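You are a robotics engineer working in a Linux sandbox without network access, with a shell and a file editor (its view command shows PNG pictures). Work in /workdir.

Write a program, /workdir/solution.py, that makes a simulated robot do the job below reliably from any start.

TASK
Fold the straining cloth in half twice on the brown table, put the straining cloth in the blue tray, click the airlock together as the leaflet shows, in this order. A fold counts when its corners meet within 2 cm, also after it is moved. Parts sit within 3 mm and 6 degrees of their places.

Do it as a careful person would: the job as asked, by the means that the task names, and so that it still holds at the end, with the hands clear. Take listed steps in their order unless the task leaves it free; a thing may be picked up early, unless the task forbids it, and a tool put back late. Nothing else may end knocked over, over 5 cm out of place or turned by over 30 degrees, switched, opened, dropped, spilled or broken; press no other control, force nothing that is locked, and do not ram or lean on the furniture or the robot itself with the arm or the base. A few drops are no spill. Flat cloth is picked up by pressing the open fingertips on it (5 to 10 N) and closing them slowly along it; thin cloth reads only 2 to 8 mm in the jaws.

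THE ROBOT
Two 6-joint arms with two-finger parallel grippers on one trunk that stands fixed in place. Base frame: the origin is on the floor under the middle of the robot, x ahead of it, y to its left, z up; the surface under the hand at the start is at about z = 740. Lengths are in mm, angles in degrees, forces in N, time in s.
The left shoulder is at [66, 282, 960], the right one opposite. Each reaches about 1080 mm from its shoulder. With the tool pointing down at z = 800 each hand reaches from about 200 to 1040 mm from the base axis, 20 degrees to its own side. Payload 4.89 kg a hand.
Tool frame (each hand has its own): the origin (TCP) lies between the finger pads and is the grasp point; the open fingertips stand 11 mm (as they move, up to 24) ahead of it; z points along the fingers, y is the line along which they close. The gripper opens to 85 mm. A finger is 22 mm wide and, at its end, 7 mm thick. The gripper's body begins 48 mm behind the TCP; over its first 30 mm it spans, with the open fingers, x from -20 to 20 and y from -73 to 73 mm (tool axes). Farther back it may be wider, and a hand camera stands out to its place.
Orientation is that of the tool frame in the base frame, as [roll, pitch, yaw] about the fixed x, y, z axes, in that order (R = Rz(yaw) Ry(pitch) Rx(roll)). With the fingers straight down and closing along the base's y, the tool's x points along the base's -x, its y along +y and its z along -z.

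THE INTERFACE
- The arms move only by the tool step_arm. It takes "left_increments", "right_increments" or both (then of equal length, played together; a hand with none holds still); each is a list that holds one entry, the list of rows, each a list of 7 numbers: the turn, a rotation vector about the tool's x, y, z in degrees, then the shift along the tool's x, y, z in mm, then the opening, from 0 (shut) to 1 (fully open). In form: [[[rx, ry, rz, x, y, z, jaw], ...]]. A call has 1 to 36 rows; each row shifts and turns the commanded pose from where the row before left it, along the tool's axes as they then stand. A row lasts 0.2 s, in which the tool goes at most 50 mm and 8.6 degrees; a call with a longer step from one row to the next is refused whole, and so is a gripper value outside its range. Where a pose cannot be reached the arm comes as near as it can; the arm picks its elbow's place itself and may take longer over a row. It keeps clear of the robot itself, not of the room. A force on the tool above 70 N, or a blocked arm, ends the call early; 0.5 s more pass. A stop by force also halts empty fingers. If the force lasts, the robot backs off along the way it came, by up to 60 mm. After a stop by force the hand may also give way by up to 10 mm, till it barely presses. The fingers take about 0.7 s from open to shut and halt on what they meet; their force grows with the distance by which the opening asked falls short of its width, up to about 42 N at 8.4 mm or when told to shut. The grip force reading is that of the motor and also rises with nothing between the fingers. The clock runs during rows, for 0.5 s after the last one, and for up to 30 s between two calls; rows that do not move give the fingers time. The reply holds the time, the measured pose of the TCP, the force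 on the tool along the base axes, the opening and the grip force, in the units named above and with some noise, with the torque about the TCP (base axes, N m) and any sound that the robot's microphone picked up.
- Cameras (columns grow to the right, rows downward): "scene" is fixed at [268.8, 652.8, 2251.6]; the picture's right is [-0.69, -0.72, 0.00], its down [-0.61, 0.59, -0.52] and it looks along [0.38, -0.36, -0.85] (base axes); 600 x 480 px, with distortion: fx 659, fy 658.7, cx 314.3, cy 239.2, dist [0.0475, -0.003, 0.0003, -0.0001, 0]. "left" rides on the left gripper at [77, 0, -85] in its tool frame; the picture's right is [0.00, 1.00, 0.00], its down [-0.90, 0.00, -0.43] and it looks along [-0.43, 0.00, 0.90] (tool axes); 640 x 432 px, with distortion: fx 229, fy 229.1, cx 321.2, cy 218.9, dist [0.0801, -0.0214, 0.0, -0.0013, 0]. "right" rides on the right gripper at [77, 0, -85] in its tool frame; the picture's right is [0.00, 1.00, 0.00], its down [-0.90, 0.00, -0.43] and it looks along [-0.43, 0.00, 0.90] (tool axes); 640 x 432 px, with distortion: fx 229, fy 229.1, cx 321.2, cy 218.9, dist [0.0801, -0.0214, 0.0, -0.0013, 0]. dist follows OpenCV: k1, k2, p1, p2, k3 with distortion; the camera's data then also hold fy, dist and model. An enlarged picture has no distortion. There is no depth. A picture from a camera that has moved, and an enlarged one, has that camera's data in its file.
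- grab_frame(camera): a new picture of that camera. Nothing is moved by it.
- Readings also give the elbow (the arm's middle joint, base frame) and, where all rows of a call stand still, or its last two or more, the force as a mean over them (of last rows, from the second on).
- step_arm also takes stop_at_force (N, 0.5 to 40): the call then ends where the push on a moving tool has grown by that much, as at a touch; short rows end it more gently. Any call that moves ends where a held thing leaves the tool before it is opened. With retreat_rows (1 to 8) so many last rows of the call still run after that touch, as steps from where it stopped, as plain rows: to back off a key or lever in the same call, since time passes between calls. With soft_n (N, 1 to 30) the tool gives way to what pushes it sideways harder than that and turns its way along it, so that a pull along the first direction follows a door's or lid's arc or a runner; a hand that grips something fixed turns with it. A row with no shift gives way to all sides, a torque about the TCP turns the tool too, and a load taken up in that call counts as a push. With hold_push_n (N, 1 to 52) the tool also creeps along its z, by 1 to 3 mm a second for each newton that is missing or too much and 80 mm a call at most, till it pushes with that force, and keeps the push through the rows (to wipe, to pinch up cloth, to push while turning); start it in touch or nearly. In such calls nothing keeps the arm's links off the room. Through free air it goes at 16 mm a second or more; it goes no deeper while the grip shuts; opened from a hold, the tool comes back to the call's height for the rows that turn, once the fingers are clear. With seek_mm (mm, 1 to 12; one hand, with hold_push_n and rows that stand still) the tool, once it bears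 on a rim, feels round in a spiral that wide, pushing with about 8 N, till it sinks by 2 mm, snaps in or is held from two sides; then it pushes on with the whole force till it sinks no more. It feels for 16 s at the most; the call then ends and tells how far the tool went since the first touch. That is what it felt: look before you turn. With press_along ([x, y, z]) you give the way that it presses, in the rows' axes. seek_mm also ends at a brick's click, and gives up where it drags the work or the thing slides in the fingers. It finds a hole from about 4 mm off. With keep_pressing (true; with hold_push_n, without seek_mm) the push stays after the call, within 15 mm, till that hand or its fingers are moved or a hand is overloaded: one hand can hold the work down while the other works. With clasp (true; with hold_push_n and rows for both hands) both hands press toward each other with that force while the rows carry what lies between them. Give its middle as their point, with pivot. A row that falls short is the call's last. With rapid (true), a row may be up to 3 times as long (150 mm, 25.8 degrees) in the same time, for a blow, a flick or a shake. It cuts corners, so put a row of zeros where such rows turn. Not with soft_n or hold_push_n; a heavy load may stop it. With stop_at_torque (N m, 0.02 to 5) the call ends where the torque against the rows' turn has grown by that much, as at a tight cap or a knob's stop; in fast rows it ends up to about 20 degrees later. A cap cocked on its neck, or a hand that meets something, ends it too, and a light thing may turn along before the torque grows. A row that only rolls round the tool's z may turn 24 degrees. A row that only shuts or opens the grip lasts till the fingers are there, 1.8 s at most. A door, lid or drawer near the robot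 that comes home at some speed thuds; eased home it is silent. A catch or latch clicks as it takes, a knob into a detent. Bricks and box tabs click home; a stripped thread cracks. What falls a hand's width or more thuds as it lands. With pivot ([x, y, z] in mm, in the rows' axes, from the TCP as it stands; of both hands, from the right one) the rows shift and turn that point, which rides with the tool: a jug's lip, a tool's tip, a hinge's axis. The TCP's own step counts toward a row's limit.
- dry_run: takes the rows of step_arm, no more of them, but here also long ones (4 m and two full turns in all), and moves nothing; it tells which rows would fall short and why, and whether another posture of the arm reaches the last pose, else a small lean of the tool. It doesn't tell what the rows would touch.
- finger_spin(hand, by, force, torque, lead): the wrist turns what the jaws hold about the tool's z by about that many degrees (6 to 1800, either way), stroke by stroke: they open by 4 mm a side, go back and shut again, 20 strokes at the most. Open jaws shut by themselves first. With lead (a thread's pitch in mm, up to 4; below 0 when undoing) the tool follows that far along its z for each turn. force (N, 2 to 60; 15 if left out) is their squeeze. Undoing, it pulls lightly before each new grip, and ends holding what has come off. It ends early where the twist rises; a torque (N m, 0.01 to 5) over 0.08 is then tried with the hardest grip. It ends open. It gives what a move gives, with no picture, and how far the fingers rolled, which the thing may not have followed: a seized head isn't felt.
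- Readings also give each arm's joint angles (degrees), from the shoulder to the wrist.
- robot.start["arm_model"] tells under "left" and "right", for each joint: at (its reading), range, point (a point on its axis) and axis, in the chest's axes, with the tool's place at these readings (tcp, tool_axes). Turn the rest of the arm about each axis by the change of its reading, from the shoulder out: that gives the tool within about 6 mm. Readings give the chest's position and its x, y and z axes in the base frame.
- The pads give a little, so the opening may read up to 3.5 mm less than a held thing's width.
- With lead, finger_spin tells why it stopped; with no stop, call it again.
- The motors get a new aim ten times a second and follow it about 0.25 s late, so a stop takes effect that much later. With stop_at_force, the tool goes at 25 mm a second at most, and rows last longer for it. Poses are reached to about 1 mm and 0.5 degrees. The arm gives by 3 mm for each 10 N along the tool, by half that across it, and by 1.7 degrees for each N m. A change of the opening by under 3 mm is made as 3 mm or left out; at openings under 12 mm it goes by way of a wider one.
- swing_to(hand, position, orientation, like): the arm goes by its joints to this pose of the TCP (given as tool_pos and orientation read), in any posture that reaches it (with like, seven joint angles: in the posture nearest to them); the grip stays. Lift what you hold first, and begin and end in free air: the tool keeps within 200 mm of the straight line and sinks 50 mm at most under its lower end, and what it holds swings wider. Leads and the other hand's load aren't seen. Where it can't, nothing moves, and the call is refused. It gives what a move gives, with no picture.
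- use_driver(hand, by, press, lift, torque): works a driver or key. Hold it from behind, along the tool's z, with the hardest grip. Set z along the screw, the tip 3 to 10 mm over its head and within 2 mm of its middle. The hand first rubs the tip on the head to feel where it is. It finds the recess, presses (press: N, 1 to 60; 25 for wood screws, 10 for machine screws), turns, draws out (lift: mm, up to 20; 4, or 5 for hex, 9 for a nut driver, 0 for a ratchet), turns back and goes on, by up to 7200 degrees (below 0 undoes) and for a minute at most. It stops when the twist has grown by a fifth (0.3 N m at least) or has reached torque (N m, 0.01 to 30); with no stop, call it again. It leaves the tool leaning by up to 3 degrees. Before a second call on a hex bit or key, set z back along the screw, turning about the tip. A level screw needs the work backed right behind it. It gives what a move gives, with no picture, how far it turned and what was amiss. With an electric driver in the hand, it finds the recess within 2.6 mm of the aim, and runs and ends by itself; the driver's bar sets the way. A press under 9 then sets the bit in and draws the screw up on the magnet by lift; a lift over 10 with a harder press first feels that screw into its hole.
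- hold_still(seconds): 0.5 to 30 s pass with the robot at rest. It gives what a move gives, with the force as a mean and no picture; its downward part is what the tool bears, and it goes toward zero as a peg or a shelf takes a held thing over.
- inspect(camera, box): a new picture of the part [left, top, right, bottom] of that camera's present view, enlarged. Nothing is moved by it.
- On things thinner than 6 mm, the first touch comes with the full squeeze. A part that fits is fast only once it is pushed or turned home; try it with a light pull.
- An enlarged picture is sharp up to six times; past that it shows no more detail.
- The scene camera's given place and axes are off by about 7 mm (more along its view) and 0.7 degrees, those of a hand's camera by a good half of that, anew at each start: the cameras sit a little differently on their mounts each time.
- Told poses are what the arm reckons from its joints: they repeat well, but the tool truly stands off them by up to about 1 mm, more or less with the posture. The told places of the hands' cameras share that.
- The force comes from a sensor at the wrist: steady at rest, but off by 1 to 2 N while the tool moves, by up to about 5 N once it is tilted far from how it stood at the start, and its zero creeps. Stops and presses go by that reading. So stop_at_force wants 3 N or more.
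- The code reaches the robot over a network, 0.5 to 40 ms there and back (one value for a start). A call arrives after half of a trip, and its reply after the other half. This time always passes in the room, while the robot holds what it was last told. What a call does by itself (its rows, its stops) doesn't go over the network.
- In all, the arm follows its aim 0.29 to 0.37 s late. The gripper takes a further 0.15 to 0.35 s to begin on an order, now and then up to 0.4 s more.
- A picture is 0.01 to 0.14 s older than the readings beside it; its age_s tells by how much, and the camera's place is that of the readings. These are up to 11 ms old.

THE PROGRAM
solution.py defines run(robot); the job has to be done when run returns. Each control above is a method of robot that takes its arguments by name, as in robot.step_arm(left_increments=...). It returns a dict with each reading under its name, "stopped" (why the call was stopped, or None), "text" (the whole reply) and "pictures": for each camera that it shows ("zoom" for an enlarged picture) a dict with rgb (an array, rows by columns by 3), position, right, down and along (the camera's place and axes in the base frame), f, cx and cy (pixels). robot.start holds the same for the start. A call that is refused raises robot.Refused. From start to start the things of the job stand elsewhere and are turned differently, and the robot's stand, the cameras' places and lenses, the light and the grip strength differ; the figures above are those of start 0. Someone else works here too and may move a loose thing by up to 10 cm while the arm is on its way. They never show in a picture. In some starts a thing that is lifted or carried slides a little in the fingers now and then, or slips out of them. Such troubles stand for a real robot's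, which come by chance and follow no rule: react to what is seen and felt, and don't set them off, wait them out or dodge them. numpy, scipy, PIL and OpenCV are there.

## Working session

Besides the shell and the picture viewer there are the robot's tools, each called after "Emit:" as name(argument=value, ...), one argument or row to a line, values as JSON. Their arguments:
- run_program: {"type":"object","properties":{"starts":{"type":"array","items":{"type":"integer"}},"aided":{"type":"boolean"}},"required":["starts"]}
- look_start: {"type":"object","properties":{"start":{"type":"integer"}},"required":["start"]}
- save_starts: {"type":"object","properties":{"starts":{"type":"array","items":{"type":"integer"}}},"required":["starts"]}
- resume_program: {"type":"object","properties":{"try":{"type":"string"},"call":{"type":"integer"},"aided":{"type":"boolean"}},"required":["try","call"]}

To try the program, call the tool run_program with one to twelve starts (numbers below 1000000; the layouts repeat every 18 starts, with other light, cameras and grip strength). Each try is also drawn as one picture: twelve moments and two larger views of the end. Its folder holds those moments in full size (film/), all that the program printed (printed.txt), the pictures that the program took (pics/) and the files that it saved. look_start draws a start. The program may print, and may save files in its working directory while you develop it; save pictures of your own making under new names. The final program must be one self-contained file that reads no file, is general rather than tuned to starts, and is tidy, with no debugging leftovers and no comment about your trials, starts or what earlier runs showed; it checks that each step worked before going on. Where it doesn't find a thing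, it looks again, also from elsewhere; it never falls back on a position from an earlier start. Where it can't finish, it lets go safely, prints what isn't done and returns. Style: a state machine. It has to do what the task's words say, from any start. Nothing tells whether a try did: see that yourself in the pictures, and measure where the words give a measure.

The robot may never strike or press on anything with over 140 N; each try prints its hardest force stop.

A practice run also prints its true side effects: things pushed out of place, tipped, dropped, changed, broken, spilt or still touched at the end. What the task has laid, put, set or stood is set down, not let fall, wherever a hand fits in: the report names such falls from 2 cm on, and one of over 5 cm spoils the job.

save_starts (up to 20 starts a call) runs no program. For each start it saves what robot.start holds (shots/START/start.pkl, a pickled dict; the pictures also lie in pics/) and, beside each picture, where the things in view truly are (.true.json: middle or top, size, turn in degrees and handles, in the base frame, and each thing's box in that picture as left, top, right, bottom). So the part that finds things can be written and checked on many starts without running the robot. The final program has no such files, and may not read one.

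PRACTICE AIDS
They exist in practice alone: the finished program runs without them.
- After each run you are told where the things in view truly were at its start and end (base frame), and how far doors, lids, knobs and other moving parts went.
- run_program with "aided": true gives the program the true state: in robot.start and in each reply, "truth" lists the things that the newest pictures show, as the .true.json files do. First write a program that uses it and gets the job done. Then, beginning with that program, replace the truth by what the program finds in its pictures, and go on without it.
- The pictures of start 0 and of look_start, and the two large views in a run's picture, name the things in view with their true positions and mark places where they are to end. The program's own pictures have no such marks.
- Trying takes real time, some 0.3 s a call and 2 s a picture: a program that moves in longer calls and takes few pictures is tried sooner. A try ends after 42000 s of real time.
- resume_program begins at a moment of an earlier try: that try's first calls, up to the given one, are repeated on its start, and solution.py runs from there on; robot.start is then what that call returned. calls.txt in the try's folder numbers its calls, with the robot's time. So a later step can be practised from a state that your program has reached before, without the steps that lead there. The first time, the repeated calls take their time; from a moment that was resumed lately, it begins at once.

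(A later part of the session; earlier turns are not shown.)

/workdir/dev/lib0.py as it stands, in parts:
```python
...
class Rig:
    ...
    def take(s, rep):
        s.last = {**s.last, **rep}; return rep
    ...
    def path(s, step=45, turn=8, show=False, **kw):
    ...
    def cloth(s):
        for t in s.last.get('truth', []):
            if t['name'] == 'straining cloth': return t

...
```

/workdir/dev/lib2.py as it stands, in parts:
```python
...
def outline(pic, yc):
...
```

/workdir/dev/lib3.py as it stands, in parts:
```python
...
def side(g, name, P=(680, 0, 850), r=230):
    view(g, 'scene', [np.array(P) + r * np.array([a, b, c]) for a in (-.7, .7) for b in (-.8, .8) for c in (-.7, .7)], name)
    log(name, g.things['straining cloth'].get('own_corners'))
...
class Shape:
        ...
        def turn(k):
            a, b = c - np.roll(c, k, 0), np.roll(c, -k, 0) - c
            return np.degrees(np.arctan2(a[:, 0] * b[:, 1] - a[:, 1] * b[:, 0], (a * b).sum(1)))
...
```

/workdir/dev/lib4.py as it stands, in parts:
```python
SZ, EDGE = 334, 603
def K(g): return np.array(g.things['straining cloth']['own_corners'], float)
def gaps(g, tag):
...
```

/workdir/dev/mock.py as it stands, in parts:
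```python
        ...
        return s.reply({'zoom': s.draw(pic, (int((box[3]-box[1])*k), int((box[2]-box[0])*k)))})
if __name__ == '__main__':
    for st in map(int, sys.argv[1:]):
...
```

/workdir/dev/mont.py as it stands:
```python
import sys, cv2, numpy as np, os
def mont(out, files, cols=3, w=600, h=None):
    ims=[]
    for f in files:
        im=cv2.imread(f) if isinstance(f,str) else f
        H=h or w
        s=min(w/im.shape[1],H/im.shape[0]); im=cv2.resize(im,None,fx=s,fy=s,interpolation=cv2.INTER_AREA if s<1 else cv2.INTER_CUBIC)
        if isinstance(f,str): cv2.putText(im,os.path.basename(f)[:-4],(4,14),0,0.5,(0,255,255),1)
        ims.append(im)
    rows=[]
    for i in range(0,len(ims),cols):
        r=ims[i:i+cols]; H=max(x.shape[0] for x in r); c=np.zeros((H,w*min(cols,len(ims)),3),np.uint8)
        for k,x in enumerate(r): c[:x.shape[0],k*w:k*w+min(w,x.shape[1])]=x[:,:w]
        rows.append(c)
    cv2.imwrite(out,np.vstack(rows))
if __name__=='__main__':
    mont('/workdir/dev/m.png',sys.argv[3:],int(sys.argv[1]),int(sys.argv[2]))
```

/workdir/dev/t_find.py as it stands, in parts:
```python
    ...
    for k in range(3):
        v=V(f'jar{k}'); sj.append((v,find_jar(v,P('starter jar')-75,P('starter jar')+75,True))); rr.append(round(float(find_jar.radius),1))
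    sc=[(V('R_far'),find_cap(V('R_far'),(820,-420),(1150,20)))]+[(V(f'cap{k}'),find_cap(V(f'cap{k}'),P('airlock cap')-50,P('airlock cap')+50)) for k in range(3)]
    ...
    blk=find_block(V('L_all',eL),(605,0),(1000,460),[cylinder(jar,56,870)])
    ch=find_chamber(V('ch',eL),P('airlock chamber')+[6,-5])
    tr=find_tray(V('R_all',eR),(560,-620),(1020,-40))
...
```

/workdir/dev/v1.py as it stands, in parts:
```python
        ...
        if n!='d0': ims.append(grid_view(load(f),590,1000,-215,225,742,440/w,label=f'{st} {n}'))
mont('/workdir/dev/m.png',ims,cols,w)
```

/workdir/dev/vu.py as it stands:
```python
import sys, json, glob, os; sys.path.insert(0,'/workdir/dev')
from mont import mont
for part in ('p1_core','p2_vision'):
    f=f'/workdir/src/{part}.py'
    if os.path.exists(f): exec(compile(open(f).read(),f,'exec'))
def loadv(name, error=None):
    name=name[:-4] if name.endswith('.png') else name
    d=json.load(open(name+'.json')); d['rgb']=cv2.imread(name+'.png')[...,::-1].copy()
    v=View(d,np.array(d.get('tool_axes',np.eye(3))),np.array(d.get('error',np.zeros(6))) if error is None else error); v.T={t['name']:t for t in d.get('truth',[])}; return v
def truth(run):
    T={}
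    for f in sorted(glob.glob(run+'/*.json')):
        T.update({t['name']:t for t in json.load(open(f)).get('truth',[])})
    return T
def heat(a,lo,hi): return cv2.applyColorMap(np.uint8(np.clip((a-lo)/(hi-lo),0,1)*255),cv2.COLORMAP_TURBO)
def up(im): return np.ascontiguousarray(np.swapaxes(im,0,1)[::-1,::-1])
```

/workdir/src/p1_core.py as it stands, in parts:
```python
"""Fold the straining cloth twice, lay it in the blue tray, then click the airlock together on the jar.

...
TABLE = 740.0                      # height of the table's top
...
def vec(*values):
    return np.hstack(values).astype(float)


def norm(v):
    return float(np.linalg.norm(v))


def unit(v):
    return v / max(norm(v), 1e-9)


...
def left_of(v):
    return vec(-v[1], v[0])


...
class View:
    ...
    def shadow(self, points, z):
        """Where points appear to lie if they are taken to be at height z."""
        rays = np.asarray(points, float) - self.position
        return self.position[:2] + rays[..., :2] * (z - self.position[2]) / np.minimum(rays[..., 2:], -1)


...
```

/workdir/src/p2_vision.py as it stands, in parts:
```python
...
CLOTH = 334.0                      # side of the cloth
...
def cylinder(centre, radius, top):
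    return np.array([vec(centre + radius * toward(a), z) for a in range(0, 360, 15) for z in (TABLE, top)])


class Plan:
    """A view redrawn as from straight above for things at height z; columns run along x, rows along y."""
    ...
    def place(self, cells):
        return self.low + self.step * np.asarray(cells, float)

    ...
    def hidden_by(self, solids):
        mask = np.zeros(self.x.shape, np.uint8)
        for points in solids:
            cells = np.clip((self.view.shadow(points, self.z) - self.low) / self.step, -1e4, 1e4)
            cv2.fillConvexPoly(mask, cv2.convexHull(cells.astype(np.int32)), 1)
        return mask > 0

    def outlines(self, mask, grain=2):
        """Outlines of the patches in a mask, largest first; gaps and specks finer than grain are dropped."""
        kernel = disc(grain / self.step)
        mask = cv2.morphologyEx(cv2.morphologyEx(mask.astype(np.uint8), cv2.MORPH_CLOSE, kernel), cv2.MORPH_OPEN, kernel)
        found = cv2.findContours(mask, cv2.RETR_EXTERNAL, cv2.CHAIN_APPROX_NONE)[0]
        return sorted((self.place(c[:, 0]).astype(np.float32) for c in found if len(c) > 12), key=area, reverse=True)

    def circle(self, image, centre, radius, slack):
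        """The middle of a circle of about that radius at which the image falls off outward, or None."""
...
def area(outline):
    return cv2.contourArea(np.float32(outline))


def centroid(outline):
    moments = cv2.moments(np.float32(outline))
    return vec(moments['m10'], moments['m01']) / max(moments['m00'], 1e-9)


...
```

```bash
cd /workdir; grep -h "d1 pinched\|d1 hangs" runs/007_*/log.txt runs/009_*/log.txt | cut -c1-175 | awk 'NR%6<=2 && NR%6>0' | head -12; cat >> src/p2_vision.py <<'E'


# ---------------------------------------------------------------- the cloth's outline

class Edge:
    """A stretch of the outline between two of its corners, named as seen from outside the cloth."""

    def __init__(self, outline, i, j):
        self.left, self.right = outline.corner(i), outline.corner(j)
        self.middle, self.length = (self.left + self.right) / 2, norm(self.right - self.left)
        self.inward = left_of(unit(self.right - self.left))
        offsets = (outline.stretch(i, j) - self.left) @ self.inward
        self.clean = abs(offsets).max() < 16 and all(abs(outline.turn[k] - 88) < 26 for k in (i, j))
        squareness = sum(0.5 * min(outline.sharp[k], 75) - 0.6 * abs(outline.turn[k] - 90) for k in (i, j))
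        # How much it looks like one of the cloth's own edges; those facing the robot were drawn out last.
        self.merit = min(self.length, 315) - 1.5 * max(0, -offsets.min() - 8) + squareness + 45 * self.inward[0]


class Outline:
    """The cloth's outline, counterclockwise, a point for each mm."""

    def __init__(self, points):
        points = points if cv2.contourArea(points, True) > 0 else points[::-1]
        points = gaussian_filter1d(points.astype(float), 1.5, axis=0, mode='wrap')
        run = np.r_[0, np.cumsum(np.linalg.norm(np.diff(points, axis=0), axis=1))]
        self.points = np.stack([np.interp(np.arange(run[-1]), run, points[:, k]) for k in (0, 1)], -1)
        self.cover = area(self.points) / CLOTH ** 2
        self.turn, self.sharp = self.bend(28), self.bend(9)
        pointed = self.turn + 0.5 * self.sharp
        self.corners = [i for i in np.flatnonzero(self.turn > 38)
                        if pointed[i] >= pointed.take(range(i - 22, i + 23), mode='wrap').max()]

    def bend(self, span):
        before, after = (sign * (np.roll(self.points, -sign * span, 0) - self.points) @ [1, 1j] for sign in (-1, 1))
        return np.angle(after * before.conj(), deg=True)

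    def stretch(self, i, j):
        return self.points.take(range(i, i + (j - i) % len(self.points) + 1), axis=0, mode='wrap')

    def corner(self, i):
        """Where the two sides at a corner meet."""
        sides = [self.stretch(i - 32, i - 6), self.stretch(i + 6, i + 32)]
        normals = np.array([np.linalg.svd(side - side.mean(0))[2][1] for side in sides])
        meet = np.linalg.lstsq(normals, [n @ side.mean(0) for n, side in zip(normals, sides)], rcond=None)[0]
        return meet if norm(meet - self.points[i]) < 7 else self.points[i]

    def outermost(self, way):
        """The corner that lies farthest along a direction."""
        return self.corner(int(np.argmax(self.points @ way)))

    def edges(self, shortest=140):
        pairs = [(i, j) for i in self.corners for j in self.corners
                 if shortest < norm(self.points[i] - self.points[j]) < CLOTH + 22
                 and (j - i) % len(self.points) < 0.55 * len(self.points)]
        return sorted((Edge(self, i, j) for i, j in pairs), key=lambda edge: -edge.merit)

    def depth(self, place):
        return cv2.pointPolygonTest(np.float32(self.points), (float(place[0]), float(place[1])), True)

    def pinch_spot(self, corner, across, opening):
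        """The place nearest to a corner at which both open fingertips stand on the cloth."""
        feet = [a * (opening / 2 + 4) * across + b * left_of(across) for a in (-1, 1) for b in (-7, 7)]
        steps = sorted((vec(a, b) for a in range(-90, 91, 3) for b in range(-90, 91, 3)), key=norm)
        for spot in corner + np.array(steps):
            if self.depth(spot) > 8 and all(self.depth(spot + foot) >= 5 for foot in feet):
                return spot
        return centroid(self.points)


def find_cloth(view, low, high, solids=(), least=6000, z=TABLE + 2):
    """The outline of the largest beige patch."""
    plan = Plan(view, low, high, z)
    beige = plan.pale & (plan.warmth > -0.42) & ~plan.hidden_by(solids)
    return next((Outline(outline) for outline in plan.outlines(beige)[:1] if area(outline) > least), None)
E
cat > dev/t_cloth.py <<'E'
import sys; sys.path.insert(0,'/workdir/dev')
from vu import *
def draw(v,S,label,low=(560,-260),high=(1010,260),extra=()):
    p=Plan(v,low,high,742,1.0); im=np.uint8(np.clip(np.exp(np.dstack([p.blue,p.green,p.red]))-4,0,255)).copy()
    c=lambda q:tuple(int(round(x)) for x in (np.asarray(q)[:2]-p.low))
    if S is not None:
        cv2.polylines(im,[np.int32(np.round(S.points-p.low))],True,(0,255,0),1)
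        for i in S.corners: cv2.circle(im,c(S.corner(i)),4,(255,0,0),1)
        for e in S.edges()[:1]: cv2.line(im,c(e.left),c(e.right),(0,255,255) if e.clean else (255,0,255),1)
    for q in extra: cv2.circle(im,c(q),6,(255,255,0),2)
    if 'straining cloth' in v.T:
        for q in v.T['straining cloth']['own_corners']: cv2.circle(im,c(v.shadow(vec(*q),742)),3,(0,0,255),-1)
    im=up(im); cv2.putText(im,label,(4,20),0,0.7,(0,255,255),2); return im
def solids(T):
    out=[]
    if 'starter jar' in T: out.append(cylinder(vec(*T['starter jar']['centre'][:2]),57,872))
    if 'airlock chamber' in T: c=vec(*T['airlock chamber']['centre'][:2]); out+=[cylinder(c,47,766),cylinder(c,22,820)]
    return out
if __name__=='__main__':
    fs=[f'runs/013_start{s}/cloth.png' for s in (216,221,225,232,229,224)]+sorted(glob.glob('runs/009_*/d1top.png'))+[f'runs/009_start{s}.png' for s in ('182/d2top','182/d3top','164/d2top','74/d2top','200/d3top','128/d2top','110/d2top','38/d2top','2/d2top')]+[f'runs/012_start110/{n}top.png' for n in ('f1','ro','f2')]
    ims=[]
    for f in fs:
        v=loadv(f); T=truth(os.path.dirname(f)); S=find_cloth(v,(560,-260),(1000,260),solids(T)); e=S.edges()[0]
        ims.append(draw(v,S,f'{f[14:-4]} {S.cover:.2f} {e.length:.0f}'))
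    mont('dev/m.png',ims,6,300)
E
python3 dev/t_cloth.py
```

```text
d1 pinched in 8.4 t=14.7 rt=231 l: [850, 81, 742] F=[-2.7, 1.1, 9.6] w=2.7 g=8.2 r: [761, -115, 742] F=[-2.3, 0.3, 9.3] w=2.3 g=6.9
d1 hangs span=350 turn=24 t=23.9 rt=380 l: [545, 170, 1091] F=[-0.1, -2.0, 0.2] w=2.7 g=8.4 r: [546, -190, 1091] F=[0.2, 1.5, 0.2] w=2.1 g=6.2
d1 pinched in 9.1 t=15.4 rt=278 l: [794, 31, 743] F=[0.9, -0.6, 11.2] w=2.5 g=8.6 r: [754, -122, 742] F=[-0.1, 0.3, 9.3] w=3.2 g=13.0
d1 hangs span=229 turn=15 t=22.5 rt=422 l: [545, 109, 1091] F=[-0.3, 0.0, -0.1] w=2.2 g=8.4 r: [545, -130, 1090] F=[-0.7, 0.5, -0.6] w=2.2 g=8.5
d1 pinched in 9.8 t=16.4 rt=257 l: [785, 32, 741] F=[-1.4, 0.5, 10.5] w=5.6 g=26.8 r: [749, -123, 742] F=[-1.4, 1.2, 11.6] w=4.1 g=6.5
d1 hangs span=236 turn=13 t=24.2 rt=394 l: [546, 138, 1089] F=[0.3, -1.6, 0.1] w=2.7 g=16.6 r: [544, -108, 1089] F=[-0.2, 1.0, -0.3] w=2.0 g=37.9
d1 pinched in 4.4 t=12.1 rt=150 l: [792, 36, 742] F=[-0.8, -0.5, 7.0] w=2.1 g=37.1 r: [755, -122, 743] F=[0.9, 1.3, 6.6] w=2.1 g=36.7
d1 hangs span=229 turn=13 t=20.1 rt=312 l: [545, 134, 1089] F=[-0.2, -0.7, -0.3] w=2.1 g=37.2 r: [544, -105, 1090] F=[-0.1, 0.1, 0.1] w=2.1 g=36.8
d1 pinched t=23.5 rt=322 l: [794, 29, 742] F=[0.3, -1.4, 6.3] w=2.7 g=13.1 r: [761, -125, 742] F=[-1.0, 0.1, 7.9] w=2.4 g=6.9
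d1 hangs span=214 turn=12 t=30.3 rt=444 l: [545, 127, 1091] F=[-0.1, -2.0, -0.7] w=2.4 g=11.7 r: [545, -97, 1090] F=[-0.5, 1.6, -0.1] w=2.0 g=5.3
d1 pinched t=18.7 rt=185 l: [799, 25, 747] F=[0.6, -1.5, 7.3] w=2.5 g=43.1 r: [764, -125, 742] F=[-0.4, -1.1, 8.1] w=2.2 g=43.1
d1 hangs span=232 turn=13 t=27.2 rt=303 l: [545, 136, 1091] F=[-0.2, -0.4, 0.0] w=2.2 g=42.1 r: [546, -107, 1089] F=[0.5, 0.1, 0.0] w=2.2 g=42.8
```

View /workdir/dev/m.png

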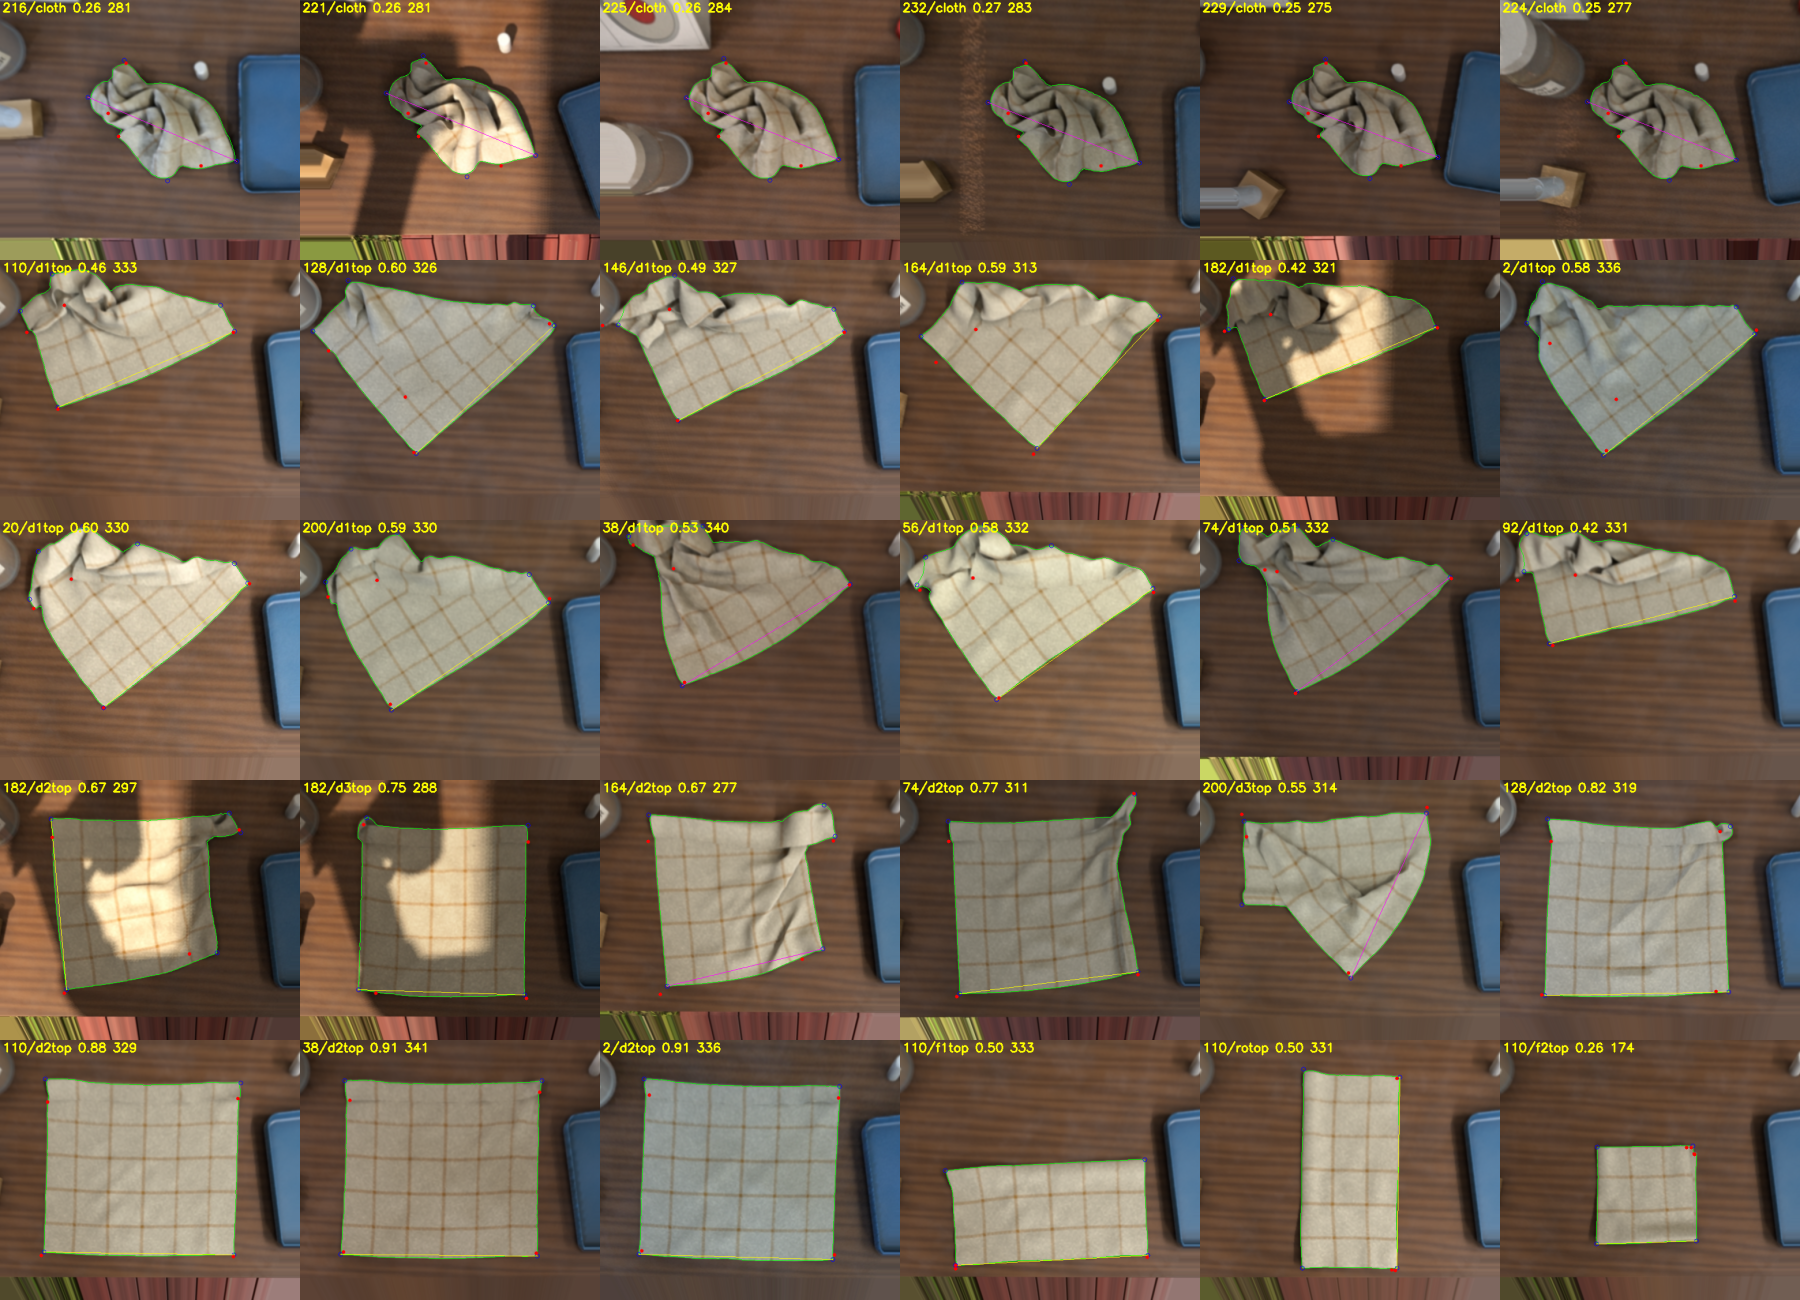

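```bash
cd /workdir; ls; ls src dev; cat src/p1_core.py
```

```text
dev
pics
runs
shots
solution.py
src
start0
dev:
a1.py
al.py
e1.py
e2.py
e3.py
e4.py
e5.py
e6.py
e7.py
ik.py
leaf.png
lib0.py
lib1.py
lib2.py
lib3.py
lib4.py
m.png
mock.py
mont.py
sc0.png
sc1.png
sc2.png
t1.py
t_cloth.py
t_find.py
tour.py
util.py
v1.py
vu.py

src:
p1_core.py
p2_vision.py
"""Fold the straining cloth twice, lay it in the blue tray, then click the airlock together on the jar.

Lengths are in mm, angles in degrees, places in the robot's base frame.
"""
import cv2
import numpy as np
from scipy.ndimage import gaussian_filter1d
from scipy.optimize import least_squares
from scipy.spatial.transform import Rotation

HANDS = ('left', 'right')
SIDE = {'left': 1, 'right': -1}
TABLE = 740.0                      # height of the table's top
OPEN = 85.0                        # widest opening of the jaws
TIP = 24.0                         # the shut fingertips stand this far ahead of the TCP
CAMERA_BACK, CAMERA_UP = 77.0, 109.0   # a hand's camera, from the shut fingertips
ARM_AXIS = {'left': np.array([60.0, 420.0, 960.0]), 'right': np.array([60.0, -420.0, 960.0])}


class Trouble(Exception):
    """A step did not go as planned."""


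# ---------------------------------------------------------------- geometry

def vec(*values):
    return np.hstack(values).astype(float)


def norm(v):
    return float(np.linalg.norm(v))


def unit(v):
    return v / max(norm(v), 1e-9)


def toward(angle):
    return vec(np.cos(np.radians(angle)), np.sin(np.radians(angle)))


def heading(v):
    return float(np.degrees(np.arctan2(v[1], v[0])))


def left_of(v):
    return vec(-v[1], v[0])


def wrap(angle, period=360):
    return (angle + period / 2) % period - period / 2


def turned(v, angle):
    return toward(angle) * v[0] + toward(angle + 90) * v[1]


def spin(rotvec):
    return Rotation.from_rotvec(rotvec, degrees=True).as_matrix()


def bearing(hand, place):
    """Heading from the hand's shoulder to a place."""
    return heading(np.asarray(place)[:2] - ARM_AXIS[hand][:2])


def tip_short(opening):
    """How far the fingertips draw back from their shut place as the jaws open."""
    return 13 * (opening / OPEN) ** 2.6


class Pose:
    """A hand's pose: the place of its shut fingertips, its yaw (the camera rides behind that heading),
    the lean of its fingers from straight down (a level vector) and its opening (None: as it is)."""

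    def __init__(self, tip, yaw=0.0, lean=(0, 0), jaw=None):
        self.tip, self.yaw, self.lean, self.jaw = vec(*tip), yaw, vec(*lean), jaw

    @property
    def axes(self):
        return spin([self.lean[1], -self.lean[0], 0]) @ spin([0, 0, self.yaw]) @ np.diag([-1.0, 1.0, -1.0])

    @property
    def tcp(self):
        return self.tip - TIP * self.axes[:, 2]

    def but(self, **changes):
        return Pose(**{**vars(self), **changes})

    def moved(self, *shift):
        return self.but(tip=self.tip + vec(*shift))

    def at_height(self, z):
        return self.but(tip=vec(self.tip[:2], z))

    def blend(self, other, share):
        def mix(a, b):
            return a + share * (b - a)
        return Pose(mix(self.tip, other.tip), mix(self.yaw, other.yaw), mix(self.lean, other.lean), other.jaw)


def reachable(hand, pose):
    """Whether the upper arm and forearm span the distance to the wrist, with the wrist's roll in range."""
    along = pose.axes[:, 2]
    wrist = pose.tcp - 242 * along - ARM_AXIS[hand]
    out = vec(toward(heading(wrist) + SIDE[hand] * np.degrees(np.arcsin(133 / max(norm(wrist[:2]), 133)))), 0)
    joint = wrist - 100 * unit(np.cross(along, vec(left_of(out), 0)))
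    return np.hypot(joint @ out, joint[2]) < 804 and abs(pose.yaw - bearing(hand, pose.tip)) < 162


def in_reach(hand, pose, way=None):
    """The pose, with the fingers leaned outward (or along way) just as far as the arm needs to get there."""
    way = toward(bearing(hand, pose.tip)) if way is None else way
    for extra in range(0, 72, 2):
        leaned = pose.but(lean=pose.lean + extra * way)
        if norm(leaned.lean) <= 63 and reachable(hand, leaned):
            return leaned
    raise Trouble(f'the {hand} hand cannot reach {np.round(pose.tip)}')


# ---------------------------------------------------------------- the arms

class Arms:
    """Moves the hands through poses and keeps their latest readings."""

    def __init__(self, robot):
        self.robot = robot
        self.reading = robot.start
        self.jaw = {hand: min(OPEN, self.width(hand)) for hand in HANDS}
        self.heard = ''

    def note(self, reply):
        self.reading = {**self.reading, **reply}
        self.heard += ''.join(line for line in reply['text'].splitlines() if line.startswith('heard'))
        return reply

    def width(self, hand):
        return self.reading[hand + '_width']

    def force(self, hand):
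        return vec(*self.reading[hand + '_contact_force'])

    def pose(self, hand):
        axes = Rotation.from_euler('xyz', self.reading[hand + '_orientation'], degrees=True).as_matrix()
        tip = vec(*self.reading[hand + '_tool_pos']) + TIP * axes[:, 2]
        lean = unit(axes[:2, 2]) * np.degrees(np.arctan2(norm(axes[:2, 2]), -axes[2, 2]))
        yaw = heading(-spin([-lean[1], lean[0], 0]) @ axes[:, 0])
        return Pose(tip, bearing(hand, tip) + wrap(yaw - bearing(hand, tip)), lean)

    def play(self, rows, **options):
        """Send rows for one or both hands; gives why they were stopped, or None."""
        for first in range(0, len(next(iter(rows.values()))), 36):
            part = {hand: [[float(v) for v in row] for row in each[first:first + 36]] for hand, each in rows.items()}
            reply = self.note(self.robot.step_arm(**{hand + '_increments': [each] for hand, each in part.items()},
                                                  **options))
            self.jaw.update({hand: each[-1][6] * OPEN for hand, each in part.items()})
            if reply['stopped']:
                return reply['stopped']
        return None

    def rows_through(self, ways, step):
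        """Rows that take the hands through their poses in step with each other."""
        now = {hand: self.pose(hand) for hand in ways}
        jaw = dict(self.jaw)
        rows = {hand: [] for hand in ways}
        for leg in range(max(map(len, ways.values()))):
            goal = {hand: way[min(leg, len(way) - 1)] for hand, way in ways.items()}
            count = int(np.ceil(max(max(norm(goal[h].tip - now[h].tip) / step, norm(goal[h].tcp - now[h].tcp) / step,
                                        np.hypot(goal[h].yaw - now[h].yaw, norm(goal[h].lean - now[h].lean)) / 8, 1)
                                    for h in ways)))
            for hand in ways:
                jaw[hand] = jaw[hand] if goal[hand].jaw is None else goal[hand].jaw
                path = [now[hand].blend(goal[hand], k / count) for k in range(count + 1)]
                for a, b in zip(path, path[1:]):
                    turn = Rotation.from_matrix(a.axes.T @ b.axes).as_rotvec(degrees=True)
                    rows[hand].append([*turn, *(a.axes.T @ (b.tcp - a.tcp)), jaw[hand] / OPEN])
            now = goal
        return rows

    def move(self, ways, step=45, **options):
        """Take each hand through its list of poses, and make sure that it got there."""
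        stopped = self.play(self.rows_through(ways, step), **options)
        for hand, way in ways.items():
            miss = self.pose(hand).tip - way[-1].tip
            if norm(miss[:2] if 'hold_push_n' in options else miss) > 9:
                raise Trouble(f'the {hand} hand stopped short of {np.round(way[-1].tip)}: {stopped}')

    def go(self, hand, *poses, **options):
        self.move({hand: poses}, **options)

    def touch(self, ways, force=4, step=3):
        """Move gently until a hand meets something; tells whether one did."""
        return self.play(self.rows_through(ways, step), stop_at_force=force) is not None

    def grip(self, hands, *openings, **options):
        """Stand still and take the jaws through these openings, one row each."""
        return self.play({hand: [[0, 0, 0, 0, 0, 0, w / OPEN] for w in openings] for hand in hands}, **options)

    def press(self, hand, force, rows, **options):
        """Push straight down with that force, whichever way the fingers lean."""
        down = [float(v) for v in self.pose(hand).axes.T @ [0, 0, -1]]
        return self.grip([hand], *[self.jaw[hand]] * rows, hold_push_n=force, press_along=down, **options)

    def settle(self):
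        self.note(self.robot.hold_still(seconds=0.5))


# ---------------------------------------------------------------- the hand cameras

class View:
    """An undistorted picture from a hand's camera; error is how the camera truly sits off its told mount."""

    def __init__(self, picture, tool_axes, error):
        self.picture, self.tool_axes = picture, tool_axes
        self.rgb = np.asarray(picture['rgb'])
        self.focal, self.middle = picture['f'], vec(picture['cx'], picture['cy'])
        self.position = vec(*picture['position']) + tool_axes @ error[:3]
        self.axes = spin(tool_axes @ error[3:]) @ np.array([picture[k] for k in ('right', 'down', 'along')], float).T

    def pixels(self, points):
        local = (np.asarray(points, float) - self.position) @ self.axes
        return self.focal * local[..., :2] / np.maximum(local[..., 2:], 1) + self.middle

    def shadow(self, points, z):
        """Where points appear to lie if they are taken to be at height z."""
        rays = np.asarray(points, float) - self.position
        return self.position[:2] + rays[..., :2] * (z - self.position[2]) / np.minimum(rays[..., 2:], -1)


class Camera:
    """The camera on one hand."""

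    def __init__(self, arms, hand):
        self.arms, self.hand = arms, hand
        self.error = np.zeros(6)
        self.frame, pose = arms.robot.start['pictures'][hand], arms.pose(hand)
        self.mount = {k: pose.axes.T @ (vec(*self.frame[k]) - (pose.tip if k == 'position' else 0))
                      for k in ('position', 'right', 'down', 'along')}

    def look(self, low, high, z):
        """An enlarged view of the level rectangle between two corners."""
        pose = self.arms.pose(self.hand)
        told = {k: pose.axes @ v + (pose.tip if k == 'position' else 0) for k, v in self.mount.items()}
        whole = View({**self.frame, **told}, pose.axes, self.error)
        corners = whole.pixels([[x, y, z] for x in (low[0], high[0]) for y in (low[1], high[1])])
        size = vec(*whole.rgb.shape[1::-1])
        first = np.clip(corners.min(0) - 6, 0, size - 40)
        last = np.clip(corners.max(0) + 6, first + 40, size)
        reply = self.arms.note(self.arms.robot.inspect(camera=self.hand, box=[int(v) for v in (*first, *last)]))
        return View(reply['pictures']['zoom'], pose.axes, self.error)

    def look_at(self, place, radius):
        return self.look(place[:2] - radius, place[:2] + radius, place[2])

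    def hover(self, place, height, yaw=None):
        """A pose that has the camera that high over a place, or as nearly over it as the arm reaches."""
        out = bearing(self.hand, place)
        yaw = out if yaw is None else yaw
        for back in range(0, 400, 10):
            pose = Pose(place + vec(CAMERA_BACK * toward(yaw) - back * toward(out), height - CAMERA_UP), yaw,
                        min(back / 4, 16) * toward(out))
            if reachable(self.hand, pose):
                return pose
        raise Trouble(f'the {self.hand} hand cannot look at {np.round(place)}')
```

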